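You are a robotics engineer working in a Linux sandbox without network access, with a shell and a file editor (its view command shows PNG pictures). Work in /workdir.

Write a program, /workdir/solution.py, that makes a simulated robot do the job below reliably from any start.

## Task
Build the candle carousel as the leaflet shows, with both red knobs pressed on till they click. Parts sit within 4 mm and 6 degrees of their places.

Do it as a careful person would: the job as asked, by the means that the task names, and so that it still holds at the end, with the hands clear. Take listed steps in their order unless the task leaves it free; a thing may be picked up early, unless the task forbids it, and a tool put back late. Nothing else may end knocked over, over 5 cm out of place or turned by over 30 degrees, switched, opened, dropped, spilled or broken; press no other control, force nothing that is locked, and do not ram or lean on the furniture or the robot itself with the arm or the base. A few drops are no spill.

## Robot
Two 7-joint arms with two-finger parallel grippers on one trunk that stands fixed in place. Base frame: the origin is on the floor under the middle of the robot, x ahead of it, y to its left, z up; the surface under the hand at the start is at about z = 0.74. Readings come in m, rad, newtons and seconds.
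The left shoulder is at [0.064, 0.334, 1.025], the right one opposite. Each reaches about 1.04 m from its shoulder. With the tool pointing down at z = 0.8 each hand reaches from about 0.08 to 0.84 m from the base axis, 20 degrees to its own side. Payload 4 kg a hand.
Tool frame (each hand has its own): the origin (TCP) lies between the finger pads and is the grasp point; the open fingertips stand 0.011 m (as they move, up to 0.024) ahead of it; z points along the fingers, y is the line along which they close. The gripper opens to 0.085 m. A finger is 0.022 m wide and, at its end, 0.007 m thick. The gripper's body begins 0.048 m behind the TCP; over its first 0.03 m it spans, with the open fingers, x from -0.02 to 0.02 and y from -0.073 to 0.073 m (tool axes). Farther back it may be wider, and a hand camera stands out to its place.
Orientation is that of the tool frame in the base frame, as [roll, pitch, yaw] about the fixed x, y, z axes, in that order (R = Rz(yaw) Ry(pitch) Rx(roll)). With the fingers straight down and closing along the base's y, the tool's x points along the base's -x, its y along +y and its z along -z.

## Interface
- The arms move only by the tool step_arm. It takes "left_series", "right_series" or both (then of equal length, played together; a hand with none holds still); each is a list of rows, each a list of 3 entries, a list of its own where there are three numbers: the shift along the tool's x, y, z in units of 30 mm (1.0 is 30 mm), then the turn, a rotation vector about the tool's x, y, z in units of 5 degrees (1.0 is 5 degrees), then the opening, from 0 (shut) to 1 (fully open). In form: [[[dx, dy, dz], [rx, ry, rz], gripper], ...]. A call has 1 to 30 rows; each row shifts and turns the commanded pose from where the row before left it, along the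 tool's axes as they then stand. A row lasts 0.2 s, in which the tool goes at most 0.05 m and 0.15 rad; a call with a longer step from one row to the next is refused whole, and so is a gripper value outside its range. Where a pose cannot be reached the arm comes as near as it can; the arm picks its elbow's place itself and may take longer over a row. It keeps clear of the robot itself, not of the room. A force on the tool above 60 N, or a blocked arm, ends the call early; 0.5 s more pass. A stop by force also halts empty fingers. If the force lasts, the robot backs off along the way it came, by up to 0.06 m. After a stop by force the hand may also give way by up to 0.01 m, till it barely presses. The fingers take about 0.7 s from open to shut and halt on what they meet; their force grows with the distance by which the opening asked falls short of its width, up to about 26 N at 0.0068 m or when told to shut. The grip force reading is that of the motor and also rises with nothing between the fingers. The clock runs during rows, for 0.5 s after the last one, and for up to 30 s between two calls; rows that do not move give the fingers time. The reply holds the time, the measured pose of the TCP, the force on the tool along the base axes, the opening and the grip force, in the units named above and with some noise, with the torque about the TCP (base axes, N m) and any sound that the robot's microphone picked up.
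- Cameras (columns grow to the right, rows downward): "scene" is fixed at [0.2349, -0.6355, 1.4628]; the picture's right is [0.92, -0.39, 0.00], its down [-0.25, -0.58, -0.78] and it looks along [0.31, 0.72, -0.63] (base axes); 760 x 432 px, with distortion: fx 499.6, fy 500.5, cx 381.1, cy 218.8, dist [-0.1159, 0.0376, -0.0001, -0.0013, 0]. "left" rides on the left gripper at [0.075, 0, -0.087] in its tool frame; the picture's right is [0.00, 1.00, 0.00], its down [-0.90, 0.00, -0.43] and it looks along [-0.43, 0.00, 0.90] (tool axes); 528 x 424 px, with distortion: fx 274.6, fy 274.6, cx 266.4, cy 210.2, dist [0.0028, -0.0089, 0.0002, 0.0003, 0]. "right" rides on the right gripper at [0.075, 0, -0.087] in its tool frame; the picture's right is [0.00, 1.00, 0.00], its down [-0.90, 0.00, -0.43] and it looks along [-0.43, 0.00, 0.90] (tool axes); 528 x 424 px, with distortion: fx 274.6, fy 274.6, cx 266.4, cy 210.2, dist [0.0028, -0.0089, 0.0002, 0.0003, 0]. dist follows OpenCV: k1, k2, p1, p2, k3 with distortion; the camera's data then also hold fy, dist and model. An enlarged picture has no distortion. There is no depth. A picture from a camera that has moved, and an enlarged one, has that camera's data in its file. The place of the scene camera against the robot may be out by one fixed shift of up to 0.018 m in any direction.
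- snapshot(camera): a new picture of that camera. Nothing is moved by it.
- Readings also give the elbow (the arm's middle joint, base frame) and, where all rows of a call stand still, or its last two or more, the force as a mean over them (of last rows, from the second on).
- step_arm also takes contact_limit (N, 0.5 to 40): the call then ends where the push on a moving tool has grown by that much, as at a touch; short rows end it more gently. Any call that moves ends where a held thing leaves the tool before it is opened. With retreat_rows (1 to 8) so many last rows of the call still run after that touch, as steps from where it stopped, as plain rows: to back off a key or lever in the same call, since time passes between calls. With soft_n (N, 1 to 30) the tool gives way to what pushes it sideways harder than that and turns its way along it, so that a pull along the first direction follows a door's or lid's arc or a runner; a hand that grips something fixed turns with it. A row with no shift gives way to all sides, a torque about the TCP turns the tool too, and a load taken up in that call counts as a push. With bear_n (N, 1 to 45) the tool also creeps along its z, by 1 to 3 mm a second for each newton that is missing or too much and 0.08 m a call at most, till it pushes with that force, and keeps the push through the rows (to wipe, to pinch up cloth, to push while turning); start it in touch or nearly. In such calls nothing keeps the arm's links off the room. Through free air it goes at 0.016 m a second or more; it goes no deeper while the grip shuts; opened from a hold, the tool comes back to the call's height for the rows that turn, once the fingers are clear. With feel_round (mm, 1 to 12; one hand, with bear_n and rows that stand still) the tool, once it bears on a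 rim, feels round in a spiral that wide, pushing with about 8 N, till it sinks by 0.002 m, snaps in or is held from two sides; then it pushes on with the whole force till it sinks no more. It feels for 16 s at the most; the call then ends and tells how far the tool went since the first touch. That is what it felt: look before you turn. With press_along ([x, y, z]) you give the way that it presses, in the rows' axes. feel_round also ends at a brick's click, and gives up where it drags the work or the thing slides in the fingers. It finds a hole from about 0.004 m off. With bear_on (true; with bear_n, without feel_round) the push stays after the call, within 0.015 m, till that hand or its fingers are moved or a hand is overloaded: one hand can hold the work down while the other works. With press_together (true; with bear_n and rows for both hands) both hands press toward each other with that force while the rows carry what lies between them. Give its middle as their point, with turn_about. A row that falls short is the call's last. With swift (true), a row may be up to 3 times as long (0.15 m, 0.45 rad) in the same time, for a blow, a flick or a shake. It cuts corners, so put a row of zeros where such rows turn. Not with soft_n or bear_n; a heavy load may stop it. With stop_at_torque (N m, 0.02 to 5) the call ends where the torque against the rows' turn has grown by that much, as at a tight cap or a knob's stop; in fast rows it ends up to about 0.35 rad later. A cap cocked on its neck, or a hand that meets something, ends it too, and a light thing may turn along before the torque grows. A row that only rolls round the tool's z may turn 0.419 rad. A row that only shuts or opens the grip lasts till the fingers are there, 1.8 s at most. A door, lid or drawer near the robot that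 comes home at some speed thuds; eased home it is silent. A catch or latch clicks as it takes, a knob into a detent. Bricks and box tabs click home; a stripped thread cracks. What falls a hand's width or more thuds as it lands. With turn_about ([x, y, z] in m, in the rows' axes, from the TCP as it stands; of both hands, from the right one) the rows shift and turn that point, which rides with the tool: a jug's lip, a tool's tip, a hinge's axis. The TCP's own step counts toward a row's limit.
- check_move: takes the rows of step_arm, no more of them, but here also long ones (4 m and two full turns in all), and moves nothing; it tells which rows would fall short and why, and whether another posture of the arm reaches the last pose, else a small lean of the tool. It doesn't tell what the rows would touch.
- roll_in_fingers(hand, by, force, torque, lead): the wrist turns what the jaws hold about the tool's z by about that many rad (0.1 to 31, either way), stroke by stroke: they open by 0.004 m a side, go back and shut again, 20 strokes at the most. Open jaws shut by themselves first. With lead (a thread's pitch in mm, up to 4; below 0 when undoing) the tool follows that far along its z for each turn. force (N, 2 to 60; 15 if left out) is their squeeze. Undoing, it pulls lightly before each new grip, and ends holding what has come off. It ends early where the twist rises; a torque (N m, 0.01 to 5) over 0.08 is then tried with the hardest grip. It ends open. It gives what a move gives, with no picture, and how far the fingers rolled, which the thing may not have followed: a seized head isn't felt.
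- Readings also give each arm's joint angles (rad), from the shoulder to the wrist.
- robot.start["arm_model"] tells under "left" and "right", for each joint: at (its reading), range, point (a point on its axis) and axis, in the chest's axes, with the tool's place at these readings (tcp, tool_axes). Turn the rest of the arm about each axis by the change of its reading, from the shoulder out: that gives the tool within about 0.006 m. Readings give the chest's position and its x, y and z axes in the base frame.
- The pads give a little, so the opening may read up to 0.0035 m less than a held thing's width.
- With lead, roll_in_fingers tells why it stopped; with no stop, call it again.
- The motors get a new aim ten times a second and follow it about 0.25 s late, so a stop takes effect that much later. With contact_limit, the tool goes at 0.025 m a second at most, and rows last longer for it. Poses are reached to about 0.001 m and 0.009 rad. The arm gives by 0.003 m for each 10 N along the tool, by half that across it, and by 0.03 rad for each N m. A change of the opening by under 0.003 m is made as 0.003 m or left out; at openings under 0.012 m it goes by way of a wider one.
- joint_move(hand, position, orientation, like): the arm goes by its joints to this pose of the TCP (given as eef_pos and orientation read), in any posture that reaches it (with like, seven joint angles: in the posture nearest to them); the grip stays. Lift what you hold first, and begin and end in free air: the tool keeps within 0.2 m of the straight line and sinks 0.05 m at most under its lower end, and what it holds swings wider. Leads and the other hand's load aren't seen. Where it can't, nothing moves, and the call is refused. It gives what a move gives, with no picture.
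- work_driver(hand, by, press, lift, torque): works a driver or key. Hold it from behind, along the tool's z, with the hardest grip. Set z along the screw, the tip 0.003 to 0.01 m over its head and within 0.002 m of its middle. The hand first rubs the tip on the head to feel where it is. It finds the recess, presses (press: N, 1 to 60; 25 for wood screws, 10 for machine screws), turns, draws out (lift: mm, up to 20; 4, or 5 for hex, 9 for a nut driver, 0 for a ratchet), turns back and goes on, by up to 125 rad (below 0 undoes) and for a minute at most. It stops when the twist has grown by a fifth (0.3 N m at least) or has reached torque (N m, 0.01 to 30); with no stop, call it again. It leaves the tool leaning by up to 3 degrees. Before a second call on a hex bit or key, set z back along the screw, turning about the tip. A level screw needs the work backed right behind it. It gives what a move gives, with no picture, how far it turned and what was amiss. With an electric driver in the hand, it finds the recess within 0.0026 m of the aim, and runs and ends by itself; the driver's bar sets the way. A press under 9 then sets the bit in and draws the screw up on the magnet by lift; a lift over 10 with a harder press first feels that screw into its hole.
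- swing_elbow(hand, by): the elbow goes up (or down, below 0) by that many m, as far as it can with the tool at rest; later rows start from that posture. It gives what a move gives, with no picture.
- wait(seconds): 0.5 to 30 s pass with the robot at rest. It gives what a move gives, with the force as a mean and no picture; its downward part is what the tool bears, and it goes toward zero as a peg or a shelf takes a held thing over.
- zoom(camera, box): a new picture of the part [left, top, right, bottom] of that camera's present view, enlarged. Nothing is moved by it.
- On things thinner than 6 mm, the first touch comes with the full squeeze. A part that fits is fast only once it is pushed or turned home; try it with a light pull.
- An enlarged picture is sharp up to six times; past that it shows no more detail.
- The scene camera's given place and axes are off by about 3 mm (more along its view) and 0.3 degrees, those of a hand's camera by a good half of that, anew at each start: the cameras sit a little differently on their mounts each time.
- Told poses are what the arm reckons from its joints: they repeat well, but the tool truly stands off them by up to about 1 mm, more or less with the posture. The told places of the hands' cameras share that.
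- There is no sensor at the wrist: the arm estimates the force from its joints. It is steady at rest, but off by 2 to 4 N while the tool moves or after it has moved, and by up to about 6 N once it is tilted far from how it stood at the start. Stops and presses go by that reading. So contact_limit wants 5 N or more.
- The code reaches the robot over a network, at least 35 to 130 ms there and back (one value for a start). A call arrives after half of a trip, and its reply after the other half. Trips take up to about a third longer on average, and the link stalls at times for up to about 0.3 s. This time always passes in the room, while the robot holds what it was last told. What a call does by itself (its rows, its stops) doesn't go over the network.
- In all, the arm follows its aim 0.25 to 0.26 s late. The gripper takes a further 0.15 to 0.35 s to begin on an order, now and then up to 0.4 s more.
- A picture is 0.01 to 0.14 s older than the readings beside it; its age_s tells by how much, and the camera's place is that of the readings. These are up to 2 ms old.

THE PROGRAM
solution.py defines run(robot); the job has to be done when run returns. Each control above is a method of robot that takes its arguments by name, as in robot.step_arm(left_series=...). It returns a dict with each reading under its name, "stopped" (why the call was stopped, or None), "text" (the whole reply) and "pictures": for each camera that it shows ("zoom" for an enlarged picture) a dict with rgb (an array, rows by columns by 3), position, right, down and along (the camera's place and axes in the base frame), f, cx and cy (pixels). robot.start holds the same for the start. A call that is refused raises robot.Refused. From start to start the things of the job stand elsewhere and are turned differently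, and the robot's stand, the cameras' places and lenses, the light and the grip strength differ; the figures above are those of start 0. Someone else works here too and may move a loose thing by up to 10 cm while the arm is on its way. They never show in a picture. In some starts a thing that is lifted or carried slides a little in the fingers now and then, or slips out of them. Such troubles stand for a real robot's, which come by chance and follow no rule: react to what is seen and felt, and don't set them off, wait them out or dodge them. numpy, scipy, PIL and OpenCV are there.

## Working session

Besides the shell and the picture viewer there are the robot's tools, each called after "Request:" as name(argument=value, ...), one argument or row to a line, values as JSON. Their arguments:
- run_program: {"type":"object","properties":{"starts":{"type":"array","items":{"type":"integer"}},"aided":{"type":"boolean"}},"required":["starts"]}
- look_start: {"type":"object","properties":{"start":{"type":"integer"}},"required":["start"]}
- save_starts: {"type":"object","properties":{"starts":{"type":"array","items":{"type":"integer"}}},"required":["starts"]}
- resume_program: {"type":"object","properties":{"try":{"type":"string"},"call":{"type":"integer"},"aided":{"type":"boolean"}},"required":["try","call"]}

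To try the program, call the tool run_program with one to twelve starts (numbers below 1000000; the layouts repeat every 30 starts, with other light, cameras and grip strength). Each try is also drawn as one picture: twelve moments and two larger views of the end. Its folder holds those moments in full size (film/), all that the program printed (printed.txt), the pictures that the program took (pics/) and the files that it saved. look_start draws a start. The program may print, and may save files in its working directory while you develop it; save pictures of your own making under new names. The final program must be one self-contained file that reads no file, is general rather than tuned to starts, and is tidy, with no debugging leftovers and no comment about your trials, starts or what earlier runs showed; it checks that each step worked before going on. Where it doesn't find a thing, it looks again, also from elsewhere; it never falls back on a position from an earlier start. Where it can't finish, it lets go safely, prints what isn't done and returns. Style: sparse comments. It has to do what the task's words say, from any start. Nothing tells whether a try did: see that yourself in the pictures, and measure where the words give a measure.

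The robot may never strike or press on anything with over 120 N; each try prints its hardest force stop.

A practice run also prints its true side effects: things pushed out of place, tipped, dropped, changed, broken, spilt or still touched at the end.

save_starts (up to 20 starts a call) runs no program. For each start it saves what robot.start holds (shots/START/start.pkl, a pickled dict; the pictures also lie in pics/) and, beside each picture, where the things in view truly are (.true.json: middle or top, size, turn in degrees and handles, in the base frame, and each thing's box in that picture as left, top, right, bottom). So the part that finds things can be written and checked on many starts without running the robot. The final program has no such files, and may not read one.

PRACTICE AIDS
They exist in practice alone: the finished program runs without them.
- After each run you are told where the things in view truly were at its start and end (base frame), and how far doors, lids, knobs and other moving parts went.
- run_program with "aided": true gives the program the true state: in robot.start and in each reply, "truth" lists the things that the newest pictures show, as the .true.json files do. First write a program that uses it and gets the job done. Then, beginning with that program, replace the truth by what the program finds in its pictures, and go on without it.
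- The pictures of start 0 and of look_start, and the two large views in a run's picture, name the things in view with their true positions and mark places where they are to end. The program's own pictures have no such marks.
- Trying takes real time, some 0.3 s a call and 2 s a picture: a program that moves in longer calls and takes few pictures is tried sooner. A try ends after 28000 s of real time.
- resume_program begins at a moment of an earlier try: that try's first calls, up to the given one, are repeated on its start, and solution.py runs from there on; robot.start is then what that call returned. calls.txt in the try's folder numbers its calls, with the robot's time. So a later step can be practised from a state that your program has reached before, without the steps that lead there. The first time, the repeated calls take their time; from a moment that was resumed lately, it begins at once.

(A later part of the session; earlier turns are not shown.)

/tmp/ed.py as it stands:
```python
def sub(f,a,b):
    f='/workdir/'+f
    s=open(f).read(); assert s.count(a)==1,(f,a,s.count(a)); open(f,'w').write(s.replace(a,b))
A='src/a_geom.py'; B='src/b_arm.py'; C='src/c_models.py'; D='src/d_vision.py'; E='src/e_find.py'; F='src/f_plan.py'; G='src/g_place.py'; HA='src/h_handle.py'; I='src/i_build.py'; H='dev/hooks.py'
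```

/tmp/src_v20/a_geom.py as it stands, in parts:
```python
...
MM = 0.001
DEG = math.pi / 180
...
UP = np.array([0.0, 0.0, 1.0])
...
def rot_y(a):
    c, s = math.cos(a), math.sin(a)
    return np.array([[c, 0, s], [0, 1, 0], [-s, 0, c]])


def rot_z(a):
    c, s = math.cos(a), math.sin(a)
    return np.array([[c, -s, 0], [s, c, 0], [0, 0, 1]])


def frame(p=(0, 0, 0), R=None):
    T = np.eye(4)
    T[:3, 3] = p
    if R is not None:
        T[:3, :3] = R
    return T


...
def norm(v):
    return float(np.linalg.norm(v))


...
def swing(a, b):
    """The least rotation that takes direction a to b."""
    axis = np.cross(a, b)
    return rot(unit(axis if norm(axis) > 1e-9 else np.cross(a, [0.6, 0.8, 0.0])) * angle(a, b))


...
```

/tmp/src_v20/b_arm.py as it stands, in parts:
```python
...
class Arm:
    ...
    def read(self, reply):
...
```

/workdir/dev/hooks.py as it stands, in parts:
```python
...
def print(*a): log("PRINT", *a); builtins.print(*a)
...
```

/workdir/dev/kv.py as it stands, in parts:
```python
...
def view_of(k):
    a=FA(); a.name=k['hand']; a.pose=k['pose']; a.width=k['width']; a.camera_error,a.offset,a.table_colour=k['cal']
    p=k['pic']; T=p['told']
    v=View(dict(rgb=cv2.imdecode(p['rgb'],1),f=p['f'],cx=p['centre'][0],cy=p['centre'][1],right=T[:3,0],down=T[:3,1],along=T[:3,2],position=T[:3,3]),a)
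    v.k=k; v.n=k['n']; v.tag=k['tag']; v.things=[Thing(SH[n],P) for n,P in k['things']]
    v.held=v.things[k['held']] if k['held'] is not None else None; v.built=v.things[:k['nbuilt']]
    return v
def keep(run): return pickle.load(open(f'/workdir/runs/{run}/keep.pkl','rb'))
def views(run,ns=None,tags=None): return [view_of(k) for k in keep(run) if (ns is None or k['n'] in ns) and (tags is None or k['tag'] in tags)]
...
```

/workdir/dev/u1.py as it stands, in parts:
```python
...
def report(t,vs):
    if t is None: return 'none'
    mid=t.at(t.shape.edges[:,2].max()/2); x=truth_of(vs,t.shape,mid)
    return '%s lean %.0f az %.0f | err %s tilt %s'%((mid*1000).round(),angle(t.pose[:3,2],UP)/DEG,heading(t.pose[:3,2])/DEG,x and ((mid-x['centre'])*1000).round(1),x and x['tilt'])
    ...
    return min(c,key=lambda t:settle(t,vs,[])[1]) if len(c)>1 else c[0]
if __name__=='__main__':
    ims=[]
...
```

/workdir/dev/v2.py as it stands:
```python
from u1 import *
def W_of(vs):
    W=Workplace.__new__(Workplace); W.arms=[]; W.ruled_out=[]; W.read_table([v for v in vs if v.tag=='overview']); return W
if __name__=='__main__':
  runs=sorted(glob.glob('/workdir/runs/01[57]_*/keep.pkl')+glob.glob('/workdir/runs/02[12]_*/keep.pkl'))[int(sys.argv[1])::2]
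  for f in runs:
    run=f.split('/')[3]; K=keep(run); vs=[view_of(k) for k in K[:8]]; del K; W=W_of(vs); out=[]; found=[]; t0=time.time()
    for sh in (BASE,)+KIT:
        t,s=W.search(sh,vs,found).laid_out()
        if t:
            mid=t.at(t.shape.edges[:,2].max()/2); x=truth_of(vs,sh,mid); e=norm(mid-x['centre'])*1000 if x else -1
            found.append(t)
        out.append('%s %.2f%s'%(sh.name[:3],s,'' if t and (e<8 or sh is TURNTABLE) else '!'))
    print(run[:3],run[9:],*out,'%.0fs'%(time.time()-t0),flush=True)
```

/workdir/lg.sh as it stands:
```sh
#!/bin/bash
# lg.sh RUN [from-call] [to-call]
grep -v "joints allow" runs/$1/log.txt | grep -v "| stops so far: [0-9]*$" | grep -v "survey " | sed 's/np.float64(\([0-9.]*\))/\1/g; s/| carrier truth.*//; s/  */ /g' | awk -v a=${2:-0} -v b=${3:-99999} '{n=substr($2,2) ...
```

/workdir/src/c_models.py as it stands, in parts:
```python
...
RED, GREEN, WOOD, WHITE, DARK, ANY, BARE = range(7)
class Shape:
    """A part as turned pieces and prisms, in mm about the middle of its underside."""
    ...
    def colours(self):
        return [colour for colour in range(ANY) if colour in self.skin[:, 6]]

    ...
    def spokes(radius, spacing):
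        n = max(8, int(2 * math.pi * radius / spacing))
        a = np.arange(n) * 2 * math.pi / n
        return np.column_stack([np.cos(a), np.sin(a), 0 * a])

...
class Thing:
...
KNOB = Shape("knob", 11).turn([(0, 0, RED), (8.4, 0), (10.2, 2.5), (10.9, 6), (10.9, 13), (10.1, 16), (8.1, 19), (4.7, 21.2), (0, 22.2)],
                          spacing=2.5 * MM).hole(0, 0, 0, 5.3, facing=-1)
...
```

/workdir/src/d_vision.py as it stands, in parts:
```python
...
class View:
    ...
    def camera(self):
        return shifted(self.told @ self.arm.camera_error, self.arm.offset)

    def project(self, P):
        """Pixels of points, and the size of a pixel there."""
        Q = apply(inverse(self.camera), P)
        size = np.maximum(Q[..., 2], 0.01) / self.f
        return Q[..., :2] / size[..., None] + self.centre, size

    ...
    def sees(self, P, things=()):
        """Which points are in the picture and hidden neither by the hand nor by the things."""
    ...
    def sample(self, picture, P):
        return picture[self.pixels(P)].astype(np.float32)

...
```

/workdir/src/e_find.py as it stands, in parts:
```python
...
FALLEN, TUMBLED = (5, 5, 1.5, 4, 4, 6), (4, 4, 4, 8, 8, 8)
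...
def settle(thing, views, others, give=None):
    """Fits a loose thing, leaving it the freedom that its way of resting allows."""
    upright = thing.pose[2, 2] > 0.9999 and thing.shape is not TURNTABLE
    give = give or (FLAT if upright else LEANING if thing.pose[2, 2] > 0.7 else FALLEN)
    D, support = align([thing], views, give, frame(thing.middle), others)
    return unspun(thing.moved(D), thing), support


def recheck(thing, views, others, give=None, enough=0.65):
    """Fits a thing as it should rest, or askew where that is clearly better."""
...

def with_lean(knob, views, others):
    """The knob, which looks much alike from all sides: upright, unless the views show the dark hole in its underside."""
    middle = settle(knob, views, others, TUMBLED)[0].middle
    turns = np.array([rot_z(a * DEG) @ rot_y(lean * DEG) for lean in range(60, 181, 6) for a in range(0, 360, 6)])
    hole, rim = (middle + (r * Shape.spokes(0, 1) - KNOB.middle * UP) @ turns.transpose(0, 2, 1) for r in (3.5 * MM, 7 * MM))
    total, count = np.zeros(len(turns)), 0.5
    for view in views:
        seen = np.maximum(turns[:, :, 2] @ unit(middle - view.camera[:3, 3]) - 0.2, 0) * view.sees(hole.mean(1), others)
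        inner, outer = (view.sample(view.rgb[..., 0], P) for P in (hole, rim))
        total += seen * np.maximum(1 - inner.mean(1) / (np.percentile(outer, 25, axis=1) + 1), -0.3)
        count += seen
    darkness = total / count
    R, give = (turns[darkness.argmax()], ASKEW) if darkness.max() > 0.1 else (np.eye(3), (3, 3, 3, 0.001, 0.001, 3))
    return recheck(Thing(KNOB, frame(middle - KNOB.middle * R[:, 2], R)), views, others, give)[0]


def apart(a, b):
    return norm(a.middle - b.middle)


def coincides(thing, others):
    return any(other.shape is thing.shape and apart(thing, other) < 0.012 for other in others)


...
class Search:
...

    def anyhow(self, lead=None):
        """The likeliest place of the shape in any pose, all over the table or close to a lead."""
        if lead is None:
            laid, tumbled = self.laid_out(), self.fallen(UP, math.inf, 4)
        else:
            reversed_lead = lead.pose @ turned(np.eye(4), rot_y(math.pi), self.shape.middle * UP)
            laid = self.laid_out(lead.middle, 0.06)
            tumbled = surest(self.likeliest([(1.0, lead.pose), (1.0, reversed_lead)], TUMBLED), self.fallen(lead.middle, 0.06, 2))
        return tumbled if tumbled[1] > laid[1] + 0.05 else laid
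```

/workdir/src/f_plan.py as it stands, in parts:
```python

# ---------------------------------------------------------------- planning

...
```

View /workdir/pics/a.png

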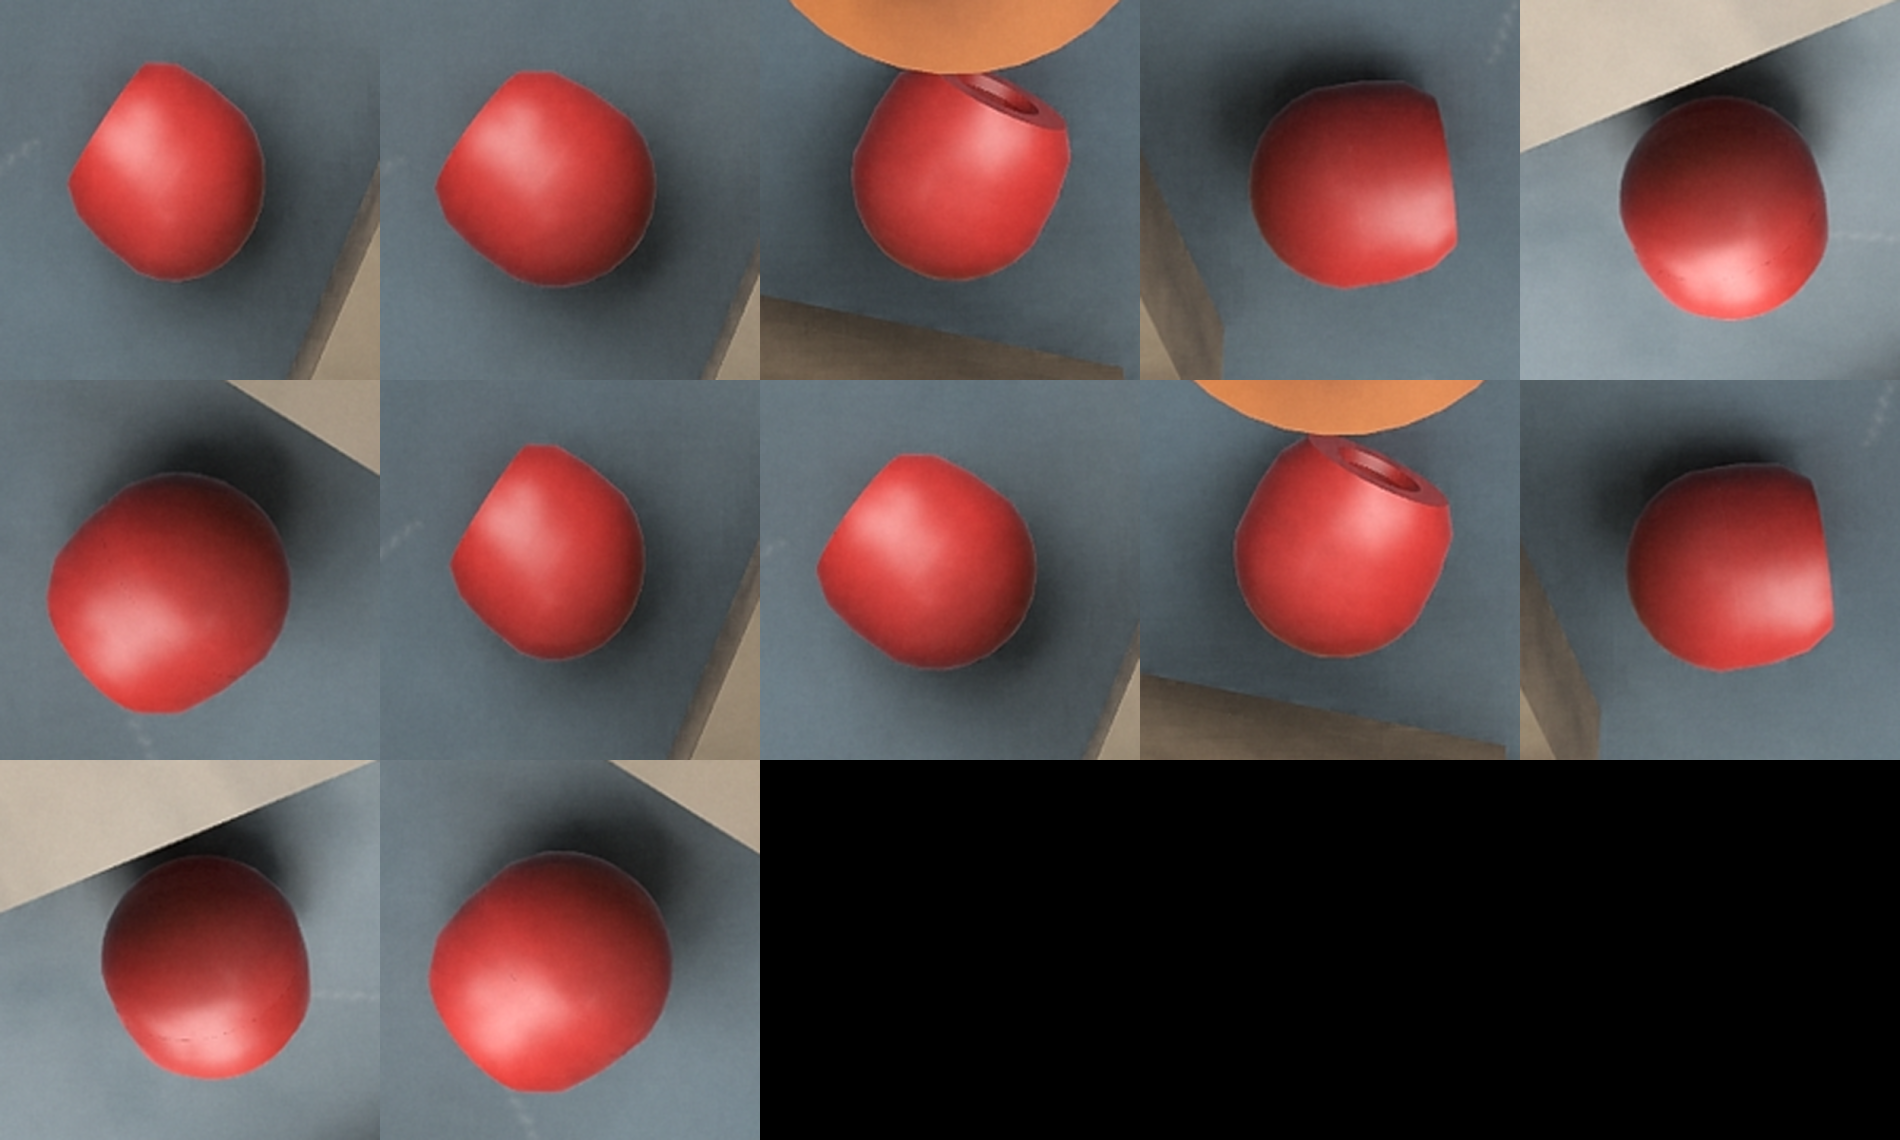

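```bash
cd /workdir && cat dev/v7.py | head -40; grep -c LEAN runs/0[12]*/log.txt | grep -v ":0"; grep -h -E "LEAN|locate knob" runs/0[12]*/log.txt | grep -v "/0 yaw" | cut -c1-170
```

```text
from v2 import *
from r4 import Sim, arms_of
import r4
K=keep('022_start60')
vs=[view_of(k) for k in K if 563<k['n']<=576 and k['tag']=='circle']
things=vs[-1].things
t=min([t for t in things if t.shape is KNOB],key=lambda t:norm(t.middle-[.617,.253,.77])); others=[o for o in things if o is not t]
f=with_lean(t,vs,others); print(report(f,vs))
arms=arms_of(0); room=Room(others,0.7)
import collections
res=collections.Counter(); best=[]
for h in pinches(f):
    for arm in arms:
        T=f.pose@h.pose
        if strain(arm,T)[0]<math.inf:
            for op in (h.opening,h.width+5*MM,h.width+3*MM):
                c=[room.clearance(arm,backed(T,z),op) for z in (0,0.02,0.05,0.09,0.2)]
                best.append((min(min(a,b-0.004) for a,b in c)*1000,arm.name,round(op*1000),round(angle(-T[:3,2],UP)/DEG),round(heading(T[:3,2])/DEG),(np.array(c)*1000).round(1).tolist()))
for b in sorted(best,reverse=True)[:8]: print(b)
runs/022_start60/log.txt:9
runs/024_start67/log.txt:2
runs/024_start69/log.txt:2
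runs/024_start71/log.txt:1
runs/024_start74/log.txt:2
runs/025_start47/log.txt:7
1026.9 #502   locate knob 13 sure 0.39 (array([616.9, 253.5, 770.5]), 'truth d[-2.4  1.3  0.6] tilt 108.7/108 yaw 128/-73')
1076.1 #516   locate knob 5 sure 0.44 (array([616.2, 252.3, 773. ]), 'truth d[-2.7  0.4  2.6] tilt 17.8/108 yaw 149/-73')
1115.5 #531   LEAN 0.67 truth d[-2.2  1.   1.7] tilt 0.0/108 yaw 0/-73
1226.4 #576   LEAN 0.67 truth d[-4.2  0.3  1.5] tilt 68.9/108 yaw -162/-73
1339.3 #626   LEAN 0.69 truth d[-2.2  0.9  2.1] tilt 0.0/108 yaw -0/-73
1461.4 #670   LEAN 0.69 truth d[-2.1  1.   1.8] tilt 0.0/108 yaw -0/-73
1538.7 #703   locate knob 13 sure 0.41 (array([614.7, 252. , 771.5]), 'truth d[-4.1  0.2  1.3] tilt 49.3/108 yaw 138/-73')
1591.5 #719   locate knob 5 sure 0.42 (array([617.1, 252.6, 772.2]), 'truth d[-1.9  0.7  1.8] tilt 6.4/108 yaw 14/-73')
1630.4 #733   LEAN 0.73 truth d[-2.2  1.4  1. ] tilt 108.1/108 yaw -158/-73
1721.0 #769   locate knob 13 sure 0.43 (array([614.7, 252.1, 771.7]), 'truth d[-4.1  0.3  1.4] tilt 45.9/108 yaw 138/-73')
1774.8 #781   locate knob 5 sure 0.45 (array([616.6, 253. , 772.3]), 'truth d[-2.4  1.   1.9] tilt 7.1/108 yaw 61/-73')
1816.1 #796   LEAN 0.67 truth d[-1.8  0.9  1.5] tilt 0.0/108 yaw -0/-73
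1946.4 #846   LEAN 0.68 truth d[-1.9  1.   1.6] tilt 0.0/108 yaw -0/-73
2077.2 #893   LEAN 0.66 truth d[-2.1  1.   1.8] tilt 0.0/108 yaw 0/-73
 852.6 #431   locate knob 13 sure 0.62 (array([658. , -82. , 751.5]), 'truth d[0.  3.9 0.1] tilt 19.8/82 yaw -90/-5')
 896.2 #448   locate knob 19 sure 0.63 (array([657.8, -82.6, 752.6]), 'truth d[-0.2  3.3  1.3] tilt 25.0/82 yaw -68/-5')
 934.4 #463   LEAN truth d[0.1 2.5 1.1] tilt 0.0/82 yaw -0/-5
1044.7 #534   LEAN truth d[-0.1  2.9  1.1] tilt 0.0/82 yaw -0/-6
1083.4 #556   LEAN truth d[-0.2  2.9  1. ] tilt 0.0/82 yaw 0/-6
1121.3 #575   LEAN truth d[-0.1  2.7  1.1] tilt 0.0/82 yaw 0/-6
1219.5 #641   LEAN truth d[0.6 2.7 1.3] tilt 0.0/82 yaw -0/-5
1323.0 #708   LEAN truth d[0.2 1.9 2.2] tilt 0.0/90 yaw 0/-15
```

```bash
cd /workdir && cat > dev/k2.py <<'E'
from u1 import *
import re,os
def lean2(knob, views, others, dbg=None):
    middle = settle(knob, views, others, TUMBLED)[0].middle
    turns = np.array([rot_z(a * DEG) @ rot_y(lean * DEG) for lean in range(0, 181, 5) for a in range(0, 360, 5)])
    radius, height = KNOB.bands[:, 2], KNOB.bands[:, 3] - KNOB.middle
    misfit = np.zeros(len(turns)); per=[]
    for view in views:
        flat = Shape.spokes(6, 1)
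        out = flat @ swing(UP, middle - view.camera[:3, 3]).T
        red = view.sample(view.colours[..., RED], middle + out[:, None] * np.arange(0, 18, 0.1)[:, None] * MM)
        rim = out * (np.cumsum(red - 0.5, axis=1).argmax(1) * 0.1 * MM)[:, None]
        seen = view.sees(middle + 1.1 * rim, others)
        if seen.mean() > 0.7:
            along = (turns[:, :, 2] @ out[seen].T)[..., None]
            excess = (rim[seen] @ out[seen].T).max(0) - (radius * np.sqrt(1.000001 - along ** 2) + height * along).max(-1)
            shifts = flat[seen] + UP
            m = np.minimum(abs(excess - excess @ shifts @ np.linalg.pinv(shifts)), MM).mean(1)
            misfit += m; per.append(m)
    b=misfit.argmin(); R=turns[b]
    far=turns[:,:,2]@R[:,2]<0.8
    return Thing(KNOB, frame(middle - KNOB.middle * R[:, 2], R)), len(per), misfit[b]/max(1,len(per))*1000, misfit[0]/max(1,len(per))*1000, misfit[far].min()/max(1,len(per))*1000
def cases():
  for f in sorted(glob.glob('/workdir/runs/02[2-9]*/keep.pkl')+glob.glob('/workdir/runs/03*/keep.pkl')):
    run=f.split('/')[3]; L=open(f.replace('keep.pkl','log.txt')).read()
    ns=[int(n) for n in re.findall(r'#(\d+) +LEAN',L)]
    if not ns: continue
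    K=keep(run)
    for n in ns:
        i=max(i for i,k in enumerate(K) if k['n']<=n); ks=[]
        while K[i]['tag']=='circle' and len(ks)<6 and K[i]['n']>n-22: ks.append(K[i]); i-=1
        vs=[view_of(k) for k in ks[::-1]]; v=vs[-1]; h,w=v.rgb.shape[:2]
        t=min([t for t in v.things if t.shape is KNOB],key=lambda t:norm(v.project(t.middle[None])[0][0]-[w/2,h/2]))
        yield run,n,t,vs,[o for o in v.things if o is not t]
if __name__=='__main__':
    for run,n,t,vs,o in cases():
        t0=time.time(); f,*r=lean2(t,vs,o); print(run,n,len(vs),'used %d best %.2f upright %.2f other %.2f'%tuple(r),report(f,vs),'%.1fs'%(time.time()-t0),flush=True)
E
OMP_NUM_THREADS=1 python3 dev/k2.py
```

```text
022_start60 459 5 used 5 best 0.13 upright 0.13 other 0.14 [528.  37. 751.] lean 0 az 0 | err [-1.7  1.3 -0.4] tilt 0 0.8s
022_start60 531 6 used 5 best 0.17 upright 0.44 other 0.33 [616. 252. 773.] lean 105 az 30 | err [-3.4  0.4  2.8] tilt 108 1.0s
022_start60 576 6 used 5 best 0.17 upright 0.43 other 0.29 [614. 252. 771.] lean 105 az 30 | err [-4.7 -0.   1.4] tilt 108 1.0s
022_start60 626 6 used 5 best 0.17 upright 0.44 other 0.30 [614. 252. 772.] lean 105 az 30 | err [-4.7 -0.1  2. ] tilt 108 1.0s
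022_start60 670 6 used 4 best 0.16 upright 0.45 other 0.33 [614. 252. 772.] lean 110 az 30 | err [-4.7  0.3  1.6] tilt 108 0.9s
022_start60 733 6 used 6 best 0.25 upright 0.46 other 0.42 [616. 253. 772.] lean 105 az 30 | err [-2.8  1.   2.3] tilt 108 1.0s
022_start60 796 6 used 5 best 0.15 upright 0.42 other 0.34 [617. 253. 772.] lean 110 az 30 | err [-2.3  1.   1.9] tilt 108 1.0s
022_start60 846 6 used 4 best 0.15 upright 0.43 other 0.31 [614. 252. 771.] lean 110 az 30 | err [-4.7  0.1  1.3] tilt 108 1.0s
022_start60 893 6 used 5 best 0.19 upright 0.44 other 0.31 [614. 252. 772.] lean 105 az 30 | err [-4.5  0.2  2.2] tilt 108 1.0s
024_start67 298 5 used 5 best 0.12 upright 0.12 other 0.13 [ 513. -395.  751.] lean 0 az 0 | err [-0.1  0.7 -0.3] tilt 0 0.7s
024_start67 350 6 used 6 best 0.13 upright 0.13 other 0.14 [ 575. -365.  751.] lean 0 az 0 | err [-0.   0.2 -0.4] tilt 0 0.8s
024_start69 290 5 used 5 best 0.13 upright 0.13 other 0.14 [ 476. -504.  750.] lean 0 az 0 | err [-1.5 -0.5 -0.6] tilt 0 0.7s
024_start69 337 5 used 5 best 0.13 upright 0.13 other 0.14 [ 451. -152.  750.] lean 0 az 0 | err [-1.1 -0.5 -0.7] tilt 0 0.7s
024_start71 338 6 used 6 best 0.13 upright 0.13 other 0.13 [ 537. -120.  751.] lean 0 az 0 | err [-1.8  1.8  0. ] tilt 0 0.9s
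024_start74 435 6 used 6 best 0.13 upright 0.13 other 0.13 [ 548. -432.  751.] lean 0 az 0 | err [ 2.6 -0.5 -0.3] tilt 0 0.9s
024_start74 490 6 used 6 best 0.13 upright 0.13 other 0.13 [ 597. -476.  750.] lean 0 az 0 | err [ 2.1 -0.3 -0.5] tilt 0 0.8s
025_start47 390 6 used 6 best 0.12 upright 0.12 other 0.13 [ 675. -398.  751.] lean 0 az 0 | err [-0.1  1.8 -0.3] tilt 0 0.8s
025_start47 463 6 used 6 best 0.13 upright 0.41 other 0.35 [658. -83. 753.] lean 80 az -105 | err [0.2 3.3 2.2] tilt 82 0.9s
025_start47 534 6 used 6 best 0.14 upright 0.41 other 0.35 [655. -85. 753.] lean 80 az -105 | err [-0.6  3.7  1.9] tilt 82 0.9s
025_start47 556 6 used 6 best 0.13 upright 0.42 other 0.35 [655. -85. 753.] lean 80 az -105 | err [-0.6  3.5  1.9] tilt 82 0.9s
025_start47 575 6 used 6 best 0.12 upright 0.43 other 0.34 [656. -86. 753.] lean 80 az -105 | err [-0.5  3.5  2. ] tilt 82 0.9s
025_start47 641 6 used 6 best 0.14 upright 0.42 other 0.35 [657. -86. 753.] lean 80 az -105 | err [0.2 3.6 2.1] tilt 82 0.9s
025_start47 708 6 used 5 best 0.17 upright 0.43 other 0.38 [661. -93. 754.] lean 90 az -105 | err [-0.1  2.7  2.9] tilt 90 0.8s
```

```bash
cd /workdir && python3 - <<'E'
import re
s=open('src/e_find.py').read()
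a=s.index('def with_lean('); b=s.index('def apart(')
s=s[:a]+'''def with_lean(knob, views, others):
    """The knob, which looks much alike from all sides, turned till its flat underside matches its silhouettes."""
    middle = settle(knob, views, others, TUMBLED)[0].middle
    turns = np.array([np.eye(3)] + [rot_z(a * DEG) @ rot_y(lean * DEG)
                                    for lean in range(55, 136, 5) for a in range(0, 360, 5)])
    radius, height = KNOB.bands[:, 2], KNOB.bands[:, 3] - KNOB.middle
    spokes, steps, misfit = Shape.spokes(6, 1), np.arange(0, 18, 0.1) * MM, np.zeros(len(turns))
    for view in views:
        out = spokes @ swing(UP, middle - view.camera[:3, 3]).T
        red = view.sample(view.colours[..., RED], middle + out[:, None] * steps[:, None])
        rim = out * steps[np.cumsum(red - 0.5, axis=1).argmax(1), None]
        seen = view.sees(middle + 1.1 * rim, others)
        if seen.mean() > 0.7:
            along = (turns[:, :, 2] @ out[seen].T)[..., None]
            expected = (radius * np.sqrt(np.maximum(1 - along ** 2, 0)) + height * along).max(-1)
            excess, shifts = (rim[seen] @ out[seen].T).max(0) - expected, spokes[seen] + UP
            misfit += np.minimum(abs(excess - excess @ shifts @ np.linalg.pinv(shifts)), MM).mean(1)
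    R = turns[misfit.argmin()]
    give = (3, 3, 3, 2, 2, 2) if misfit.argmin() else (3, 3, 3, 0.001, 0.001, 3)
    return settle(Thing(KNOB, frame(middle - KNOB.middle * R[:, 2], R)), views, others, give)[0]


'''+s[b:]
open('src/e_find.py','w').write(s)
E
cat > dev/k3.py <<'E'
from k2 import *
for run,n,t,vs,o in cases():
    f=with_lean(t,vs,o); print(run,n,len(vs),report(f,vs),'%.2f'%settle(f,vs,o)[1], [ '%.2f'%recheck(f,[v],o)[1] for v in vs],flush=True)
E
OMP_NUM_THREADS=1 python3 dev/k3.py
```

```text
022_start60 459 5 [528.  37. 751.] lean 0 az -149 | err [-1.7  1.4 -0.4] tilt 0 0.67 ['0.93', '0.95', '0.96', '0.96', '0.95']
022_start60 531 6 [617. 253. 771.] lean 109 az 30 | err [-2.4  1.4  0.7] tilt 108 0.71 ['0.92', '0.81', '0.93', '0.91', '0.91', '0.95']
022_start60 576 6 [617. 253. 770.] lean 108 az 30 | err [-2.4  1.3  0.5] tilt 108 0.75 ['0.86', '0.86', '0.93', '0.92', '0.91', '0.95']
022_start60 626 6 [617. 253. 771.] lean 110 az 31 | err [-2.5  1.2  1.1] tilt 108 0.64 ['0.69', '0.84', '0.93', '0.92', '0.93', '0.95']
022_start60 670 6 [617. 253. 771.] lean 110 az 32 | err [-2.3  1.5  0.9] tilt 108 0.66 ['0.84', '0.83', '0.94', '0.92', '0.88', '0.95']
022_start60 733 6 [617. 254. 771.] lean 108 az 31 | err [-2.2  1.5  0.8] tilt 108 0.74 ['0.95', '0.83', '0.92', '0.90', '0.92', '0.95']
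022_start60 796 6 [617. 254. 771.] lean 109 az 30 | err [-2.3  1.5  0.7] tilt 108 0.65 ['0.95', '0.84', '0.92', '0.92', '0.93', '0.90']
022_start60 846 6 [617. 253. 771.] lean 110 az 32 | err [-2.4  1.4  0.6] tilt 108 0.65 ['0.87', '0.84', '0.93', '0.92', '0.91', '0.95']
022_start60 893 6 [617. 253. 771.] lean 109 az 30 | err [-2.3  1.4  0.8] tilt 108 0.71 ['0.86', '0.83', '0.94', '0.91', '0.90', '0.95']
024_start67 298 5 [ 513. -395.  751.] lean 0 az 100 | err [-0.1  0.7 -0.3] tilt 0 0.90 ['0.95', '0.93', '0.95', '0.96', '0.95']
024_start67 350 6 [ 575. -365.  751.] lean 0 az 38 | err [-0.   0.2 -0.3] tilt 0 0.94 ['0.95', '0.93', '0.95', '0.95', '0.96', '0.95']
024_start69 290 5 [ 477. -505.  750.] lean 0 az -57 | err [-1.4 -0.5 -0.5] tilt 0 0.98 ['0.95', '0.94', '0.95', '0.96', '0.95']
024_start69 337 5 [ 451. -151.  750.] lean 0 az -57 | err [-1.  -0.5 -0.7] tilt 0 0.95 ['0.95', '0.87', '0.89', '0.96', '0.95']
024_start71 338 6 [ 537. -120.  751.] lean 0 az -26 | err [-1.8  1.8  0. ] tilt 0 0.96 ['0.95', '0.93', '0.95', '0.96', '0.96', '0.95']
024_start74 435 6 [ 548. -432.  751.] lean 0 az -18 | err [ 2.7 -0.5 -0.3] tilt 0 0.97 ['0.95', '0.93', '0.95', '0.96', '0.96', '0.95']
024_start74 490 6 [ 597. -476.  750.] lean 0 az -23 | err [ 2.1 -0.3 -0.6] tilt 0 0.90 ['0.94', '0.93', '0.95', '0.96', '0.96', '0.95']
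025_start47 390 6 [ 675. -398.  751.] lean 0 az -36 | err [-0.   1.8 -0.3] tilt 0 0.94 ['0.95', '0.93', '0.95', '0.95', '0.95', '0.95']
025_start47 463 6 [658. -84. 751.] lean 82 az -103 | err [-0.1  2.  -0.4] tilt 82 0.87 ['0.96', '0.96', '0.84', '0.96', '0.96', '0.96']
025_start47 534 6 [656. -87. 751.] lean 82 az -104 | err [-0.3  2.5 -0.2] tilt 82 0.91 ['0.96', '0.96', '0.87', '0.96', '0.96', '0.96']
025_start47 556 6 [656. -87. 751.] lean 82 az -103 | err [-0.2  2.5 -0.2] tilt 82 0.84 ['0.96', '0.96', '0.86', '0.96', '0.96', '0.96']
025_start47 575 6 [656. -87. 751.] lean 82 az -103 | err [-0.2  2.4 -0.1] tilt 82 0.94 ['0.96', '0.96', '0.86', '0.96', '0.96', '0.96']
025_start47 641 6 [657. -88. 751.] lean 82 az -103 | err [ 0.5  2.5 -0.1] tilt 82 0.89 ['0.96', '0.96', '0.86', '0.96', '0.95', '0.96']
025_start47 708 6 [661. -94. 751.] lean 91 az -105 | err [0.3 1.5 0.1] tilt 90 0.91 ['0.97', '0.96', '0.92', '0.98', '0.94', '0.95']
```

```bash
cd /workdir && W=200 ./lg.sh 025_start45 | grep -v -E "cal |  ! |creep False" | awk '/SEATED pillar/{f=1} /pillar has slipped/{f=1} f' | cut -c1-190| head -120
```

```text
 638.9 #344 ! drive the pillar has slipped out of the fingers 
 638.9 #344 ! lower the pillar has slipped out of the fingers 
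 638.9 #344 ! seat the pillar has slipped out of the fingers 
 638.9 #344 PRINT the pillar has slipped out of the fingers; going at it again
 688.0 #376 read_spin 0.82 truth d[ 0.3 -0.1 -1.3] tilt 0.0/0 yaw -88/-88
 688.0 #376 locate pillar 13 sure 0.63 (array([551.7, 311.6, 759.4]), 'truth d[ 0.8 0.1 -0.9] tilt 101.0/101 yaw -21/-9')
 731.5 #390 locate pillar 18 sure 0.64 (array([551.7, 311.6, 759.7]), 'truth d[ 0.8 0.1 -0.6] tilt 100.7/101 yaw -20/-9')
 731.5 #390 built check turntable 0.91 [-0.1 0.1 -0.1]
 731.5 #390 built check snowman 0.81 [ 0.1 -0. 0.5]
 731.5 #390 built check tree 0.73 [0.3 0. 0.4]
 731.5 #390 built check tealight 0.85 [ 0.2 -0.6 0.1]
 731.5 #390 built check tealight 0.85 [ 0.6 -0.2 -0.1]
 731.5 #390 SURVEY changed: [('fan', '[644.8 446.2 740. ] 0')] views 90
 731.5 #390 SPUN 0 truth d[ 0.3 -0.1 -1.3] tilt 0.0/0 yaw -88/-88
 731.5 #390 plan pillar left tilt -75 cost 0.17 goal 0 w16 cpu 0.1
 731.5 #390 plan pillar left tilt 60 cost 1.39 goal 0 w16 cpu 0.3
 769.7 #393 confirm pillar 0.94 moved [0.1 0.1 0.5] 0.8 deg truth d[ 0.9 0.2 -0. ] tilt 99.9/101 yaw -19/-9
 776.1 #397 jaws 0.0 -> 15.6 grip 41.2 dF [0. 0. 0.2]
 787.6 #403 measure pillar [0.92, 0.92, 0.85] in hand [-0.6 0.1 0.6] [ 0. 0.9 -0.1] carrier [ 0.2 -0.3 0.3] 0.0 off seat [-0.9 1.4 34.9] truth d[1. 0.8 0.5] tilt 1.0/1 yaw -87/-113 
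 789.1 #405 measure pillar [0.94, 0.94, 0.86] in hand [ 0.1 -0.1 -0.1] [-0. -0.2 0. ] carrier [-0. 0.2 0. ] 0.0 off seat [-0.1 -0.8 19.9] truth d[1. 0.4 0.4] tilt 0.3/0 yaw -87/-113 
 794.3 #408 jaws 25.0 -> 25.2 grip 0.0 dF [-2.1 0.1 -0.1]
 798.0 #411 confirm pillar 0.97 moved [ 0.6 -0. -0.3] 0.2 deg truth d[ 0.7 -0.3 0.2] tilt 0.2/0 yaw -87/-113
 798.0 #411 SEATED pillar
 798.0 #411 SPUN 0 truth d[ 0.5 -0.2 -1. ] tilt 0.0/0 yaw -88/-88
 798.0 #411 plan pillar right tilt 15 cost 0.06 goal 0 w19 cpu 0.1
 798.0 #411 plan pillar right tilt 15 cost 0.11 goal 8 w19 cpu 0.1
 807.9 #414 STRAIGHTENED left [-0.9 0.8 -0.8 1.9 -1. 0.6 -0.9] [-0. 0.2 -0. 1.5 0. 1.4 0. ]
 816.4 #418 confirm pillar 0.9 moved [-0.1 0.4 -0. ] 0.0 deg truth d[0.6 0.5 0.5] tilt 0.0/0 yaw 0/-90
 822.9 #422 jaws 0.0 -> 18.0 grip 40.3 dF [-0.6 0.6 -0.8]
 825.8 #424 DROP near 107 mm, height 37
 829.6 #425 reply step_arm fake drop | FAKE left the tool
 829.6 #425 ! drive the pillar has slipped out of the fingers 
 829.6 #425 ! lower the pillar has slipped out of the fingers 
 829.6 #425 ! seat the pillar has slipped out of the fingers 
 829.6 #425 PRINT the pillar has slipped out of the fingers; going at it again
 873.5 #456 read_spin 0.58 truth d[ 0.4 -0.1 -1. ] tilt 0.0/0 yaw -88/-88
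 873.5 #456 locate pillar 13 sure 0.27 (array([609.3, 48.3, 791.8]), 'truth d[-0.9 -1. 29.6] tilt 58.3/77 yaw -9/-41')
 929.5 #470 locate pillar 18 sure 0.52 (array([610.2, 43.4, 761.8]), 'truth d[ 0.1 -6. -1.5] tilt 102.9/77 yaw 7/-41')
 929.5 #470 built check turntable 0.89 [-0.1 0.1 0.1]
 929.5 #470 built check snowman 0.21 [-0.6 0.9 -2.5]
 929.5 #470 locate snowman 13 sure 0.32 (array([564.3, 204.1, 788.3]), 'truth d[ 0.9 0.2 -0.5] tilt 125.5/125 yaw 87/68')
 985.0 #484 locate snowman 18 sure 0.35 (array([564.3, 204.1, 788.3]), 'truth d[ 0.9 0.2 -0.6] tilt 125.5/125 yaw -84/68')
 985.0 #484 built check tree 0.74 [0.2 0.1 0.4]
 985.0 #484 built check tealight 0.89 [-0. -0.8 -0.2]
 985.0 #484 built check tealight 0.81 [ 0.6 -0.3 -0.2]
 985.0 #484 built check pillar 0.88 [ 0.2 0.1 -0.2]
 985.0 #484 SURVEY changed: [('snowman', '[564.9 188.6 799.3] 126')] views 118
 985.0 #484 plan snowman left tilt -60 cost 2.06 goal 0 w27 cpu 3.2
 985.0 #484 plan snowman left tilt 60 cost 1.59 goal 0 w27 cpu 0.8
1012.0 #487 confirm snowman 0.84 moved [ 0.1 0.3 -0.3] 0.1 deg truth d[ 1.1 0.5 -0.9] tilt 125.5/125 yaw -84/68
1017.9 #491 jaws 0.0 -> 26.1 grip 40.9 dF [-0.6 0.6 0. ]
1029.2 #497 measure snowman [0.78, 0.78] in hand [0.5 0.4 0. ] [0.2 0.5 0.4] carrier [0. 0. 0.] 0.0 off seat [-0.6 1. 21.9] truth d[ 1.4 -0.2 0.1] tilt 90.6/90 yaw -107/-89 | carrier 
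1030.7 #499 measure snowman [0.76, 0.75, 0.75, 0.75, 0.76, 0.76] in hand [0. 0.1 0.2] [ 0.1 -0.1 0.1] carrier [0. 0. 0.] 0.0 off seat [-0.2 0.2 6.6] truth d[ 1.8 -0. -1. ] tilt 90.2/90 yaw -
1034.1 #502 jaws 36.0 -> 35.7 grip 0.0 dF [0.1 0. 0.1]
1037.1 #505 confirm snowman 0.84 moved [ 0.3 -0.6 -1.2] 6.1 deg truth d[ 2.2 0.5 -0.8] tilt 96.1/96 yaw -164/-70
1037.1 #505 RELAY snowman True
1037.1 #505 PRINT the snowman had to be righted; going at it again
1037.1 #505 plan snowman left tilt 90 cost 0.21 goal 0 w27 cpu 0.0
1037.1 #505 plan snowman right tilt -60 cost 1.99 goal 0 w27 cpu 0.1
1051.7 #511 confirm snowman 0.87 moved [-0.9 0.1 0.8] 0.7 deg truth d[1.3 0.6 0.1] tilt 95.4/96 yaw -162/-70
1057.2 #515 jaws 0.0 -> 26.1 grip 41.2 dF [-0.3 0.5 -0.1]
1065.9 #520 measure snowman [0.9, 0.91] in hand [-0.7 -0.1 -0.2] [-0. -0.3 -0. ] carrier [0. 0. 0.] 0.0 off seat [-0. 1.2 21.1] truth d[0.1 0.1 0.1] tilt 0.3/0 yaw -90/108 | carrier 
1067.4 #522 measure snowman [0.88, 0.88] in hand [-0.1 -0.2 -0.1] [0. 0.1 0.1] carrier [0. 0. 0.] 0.0 off seat [-0.5 0.1 6.9] truth d[ 0.5 0.1 -0.1] tilt 0.2/0 yaw -90/108 | carrier 
1070.6 #525 jaws 36.0 -> 36.9 grip 0.0 dF [0.1 0. 0. ]
1073.7 #528 confirm snowman 0.88 moved [0. 0.3 0. ] 0.0 deg truth d[1. 0.3 0. ] tilt 0.0/0 yaw -90/108
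1073.7 #528 RELAY snowman True
1073.7 #528 PRINT the snowman had to be righted; going at it again
1084.2 #532 STRAIGHTENED right [ 1.3 1.3 1.1 1.3 -0.1 1.4 -2. ] [ 0. 0.2 0. 1.5 -0. 1.4 0. ]
1089.2 #535 confirm snowman 0.85 moved [-0. -0.3 0. ] 0.0 deg truth d[ 1. -0. 0.] tilt 0.0/0 yaw -90/108
1089.2 #535 nose truth d[ 1. -0. 0.] tilt 0.0/0 yaw 107/108
1089.2 #535 plan snowman left tilt -0 cost 0.00 goal 0 w27 cpu 0.0
1089.2 #535 plan snowman right tilt 35 cost 0.46 goal 0 w27 cpu 3.9
1089.2 #535 SPUN -0 truth d[ 0.4 -0.1 -1. ] tilt 0.0/0 yaw -88/-88
1101.7 #539 confirm snowman 0.88 moved [ 0.1 -0.3 0. ] 0.0 deg truth d[ 1.1 -0.3 0. ] tilt 0.0/0 yaw 107/108
1108.6 #543 jaws 0.0 -> 26.1 grip 40.9 dF [-0.8 -0.2 -0.2]
1118.5 #548 measure snowman [0.88, 0.88, 0.87, 0.78] in hand [-1.2 0.2 0.1] [-0.1 -0.9 0. ] carrier [ 0.3 -0. 0.1] 0.1 off seat [ 0.8 1.1 29.6] truth d[1.2 0.6 0.2] tilt 0.6/0 yaw -88/-87 
1120.1 #550 measure snowman [0.89, 0.89, 0.89, 0.84] in hand [0.5 0.2 0.1] [-0.1 0.1 0.1] carrier [-0. -0. -0.3] 0.0 off seat [-0.6 0.4 13.7] truth d[ 1.1 0.1 -0. ] tilt 0.1/1 yaw -88/-87 
1124.2 #553 jaws 40.0 -> 40.5 grip 0.0 dF [0. 0.1 0.1]
1127.4 #556 confirm snowman 0.88 moved [-0.3 0.2 0.7] 0.2 deg truth d[ 0.4 -0.2 0. ] tilt 0.3/0 yaw -88/-88
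1135.7 #560 confirm snowman 0.89 moved [-0.1 0. -0. ] 0.0 deg truth d[ 0.3 -0.2 0. ] tilt 0.2/0 yaw -88/-88
1135.7 #560 nose truth d[ 0.3 -0.2 0. ] tilt 0.2/0 yaw -87/-88
1135.7 #560 SEATED snowman
1135.7 #560 SPUN 0 truth d[ 0.6 -0.3 -1.2] tilt 0.1/0 yaw -88/-88
1135.7 #560 plan pillar left tilt -75 cost 0.17 goal 0 w16 cpu 0.1
1135.7 #560 plan pillar right tilt 60 cost 1.28 goal 14 w16 cpu 0.3
1141.7 #564 confirm pillar 0.89 moved [ 0.1 -0.5 0.2] 0.0 deg truth d[ 0.2 -6.5 -1.3] tilt 102.9/77 yaw 7/-41
1148.1 #568 jaws 0.0 -> 15.3 grip 40.8 dF [-0.3 -0.3 -1.1]
1158.4 #573 measure pillar [0.75, 0.76, 0.88] in hand [-1.1 -0. 1.9] [ 0.2 0.5 -0.3] carrier [ 0.2 -0.1 0.5] -0.1 off seat [ 0.5 1.3 34.5] truth d[1.3 1.4 6.3] tilt 0.4/180 yaw 123/-123 
1160.0 #575 measure pillar [0.74, 0.74, 0.74, 0.74, 0.74, 0.74, 0.87] in hand [-0.1 -0. -0. ] [-0.1 0.4 0.1] carrier [-0.1 0.1 0. ] -0.0 off seat [-1. -0.4 20.1] truth d[1.6 0.9 6.9] tilt 0.
1164.5 #577 reply step_arm stopped in row 11 (right hand): the force on the tool changed by as much as | 
1164.5 #577 creep True off [0.5 0. 5.2] dF [-0.6 -1.7 -0.5]
1167.0 #580 measure pillar [0.76, 0.77, 0.89] in hand [-0. 0.1 -0.4] [-0. -0. 0.1] carrier [-0.1 -0. 0. ] -0.0 off seat [-0.8 -0.5 20. ] truth d[0.8 1.1 6.9] tilt 0.0/179 yaw 122/-123 
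1171.1 #582 reply step_arm stopped in row 11 (right hand): the force on the tool changed by as much as | 
1171.1 #582 creep True off [-0.4 0.2 5.3] dF [0.8 0. 1.1]
1173.7 #585 measure pillar [0.77, 0.77, 0.89] in hand [-0.1 0.1 0.3] [-0. -0. 0.] carrier [-0. -0.1 0. ] -0.1 off seat [ 0.7 0.2 19.7] truth d[1.1 0.5 6.6] tilt 0.2/179 yaw 122/-123 
1177.9 #587 reply step_arm stopped in row 11 (right hand): the force on the tool changed by as much as | 
1177.9 #587 creep True off [ 0. -0.1 5.4] dF [0.5 0.5 0.3]
1180.5 #590 measure pillar [0.71, 0.71, 0.71, 0.72, 0.68, 0.72, 0.88] in hand [-0.1 -0. 0.6] [ 0.1 0.4 -0.1] carrier [-0.4 -0.4 0. ] -0.0 off seat [ 0.2 -0.7 19.8] truth d[1.4 1.6 6.6] tilt 
1185.0 #592 reply step_arm stopped in row 11 (right hand): the force on the tool changed by as much as | 
1185.0 #592 creep True off [-0. 0. 4.9] dF [-0.2 0.8 0.8]
1187.5 #595 measure pillar [0.75, 0.75, 0.75, 0.75, 0.75, 0.75, 0.88] in hand [0.1 0.1 0.2] [-0. -0.1 0. ] carrier [ 0.1 0.2 -0.3] -0.1 off seat [ 0.5 0.3 20.1] truth d[1.3 1.4 6.7] tilt 0.3
1191.7 #597 reply step_arm stopped in row 11 (right hand): the force on the tool changed by as much as | 
1191.7 #597 creep True off [0.1 0.6 5. ] dF [ 0.3 -1.6 1.9]
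1194.3 #600 measure pillar [0.74, 0.74, 0.75, 0.75, 0.72, 0.74, 0.88] in hand [-0.1 -0.4 0.4] [-0. 0. 0.1] carrier [ 0.1 -0.1 0.1] 0.0 off seat [ 0.2 0.1 20. ] truth d[1.7 1.5 6.7] tilt 0.2/
1198.4 #602 reply step_arm stopped in row 11 (right hand): the force on the tool changed by as much as | 
1198.4 #602 creep True off [-0.2 0.1 4.8] dF [-1.7 -1.5 1.1]
1200.0 #603 ! lower the pillar does not go into its place 
1212.8 #607 jaws 25.0 -> 25.2 grip 0.0 dF [-0.1 0.3 -0.2]
1216.0 #609 ! seat the pillar does not go into its place 
1216.0 #609 PRINT the pillar does not go into its place; going at it again
1216.0 #609 SPUN 0 truth d[ 0.5 0.2 -0.7] tilt 0.1/0 yaw -88/-88
1216.0 #609 plan pillar left tilt -75 cost 0.17 goal 0 w16 cpu 0.2
1216.0 #609 plan pillar left tilt 60 cost 1.54 goal 9 w16 cpu 0.4
1223.4 #612 STRAIGHTENED right [-0. 1. -0.6 1.4 -0.3 0.6 1.5] [-0. 0.2 -0. 1.5 0. 1.4 0. ]
1231.8 #616 confirm pillar 0.87 moved [ 0.7 -0.4 1.3] 1.7 deg truth d[ 0.4 -6.3 -2. ] tilt 104.4/76 yaw 8/-42
1238.0 #620 jaws 0.0 -> 15.9 grip 40.4 dF [ 0.2 0.6 -1.9]
1250.3 #626 measure pillar [0.71, 0.73, 0.71, 0.72, 0.73, 0.73, 0.22, 0.91, 0.91] in hand [-2.1 0.1 0.5] [-0.1 0.1 0.2] carrier [ 7.9 -8.4 -0.4] 4.2 off seat [-12.7 9.3 37.6] truth d[2. 0.1 
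1252.5 #628 measure pillar [0.77, 0.77, 0.85] in hand [0.4 0.3 0.4] [ 0.1 -0.1 -0.2] carrier [-0.2 -0.2 0. ] 0.1 off seat [ 0.6 0.2 19.8] truth d[1.7 0.5 6.2] tilt 0.4/180 yaw 51/167 
1256.7 #630 reply step_arm stopped in row 11 (left hand): the force on the tool changed by as much as | 
1256.7 #630 creep True off [ 0.4 -0.4 4.9] dF [ 1. -0.1 0.8]
```

```bash
cd /workdir && cat dev/v5.py; PYTHONPATH=/tmp python3 - <<'E'
from ed import *
s=open(E).read()
a=s.index('    def anyhow(')
b=s.index('# ---------------------------------------------------------------- planning') if 'planning' in s else len(s)
print(repr(s[a:]))
E
```

```text
from v2 import *
CASES+=[('022_start45',156,TREE),('022_start45',344,PILLAR),('022_start47',94,SNOWMAN),('022_start60',70,TURNTABLE),('022_start60',203,SNOWMAN),('022_start60',469,KNOB)]
if __name__=='__main__':
  for i,(run,after,shape) in enumerate(CASES):
    if str(i) not in sys.argv[1].split(','): continue
    K=[k for k in keep(run) if k['n']>after]; vs=survey_views(run,after)[:13]
    c=[t for t in vs[-1].things[len(vs[-1].built):] if t.shape is shape]; un=[t for t in c if t.pose[2,3]<0]
    t=un[0] if un else lost_one(vs,shape); others=[o for o in vs[-1].things if o is not t]; del K
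    W=W_of(vs); t0=time.time(); f,s=W.search(shape,vs,others).anyhow(); t1=time.time()
    print(i,run,shape.name,len(vs),'%.2f'%s,report(f,vs),'%.0fs'%(t1-t0),flush=True)
    if f: f,s=W.search(shape,vs,others).anyhow(f); print('      again %.2f'%s,report(f,vs),'%.0fs'%(time.time()-t1),flush=True)
'    def anyhow(self, lead=None):\n        """The likeliest place of the shape in any pose, all over the table or close to a lead."""\n        if lead is None:\n            laid, tumbled = self.laid_out(), self.fallen(UP, math.inf, 4)\n        else:\n            reversed_lead = lead.pose @ turned(np.eye(4), rot_y(math.pi), self.shape.middle * UP)\n            laid = self.laid_out(lead.middle, 0.06)\n            tumbled = surest(self.likeliest([(1.0, lead.pose), (1.0, reversed_lead)], TUMBLED), self.fallen(lead.middle, 0.06, 2))\n        return tumbled if tumbled[1] > laid[1] + 0.05 else laid\n'
```

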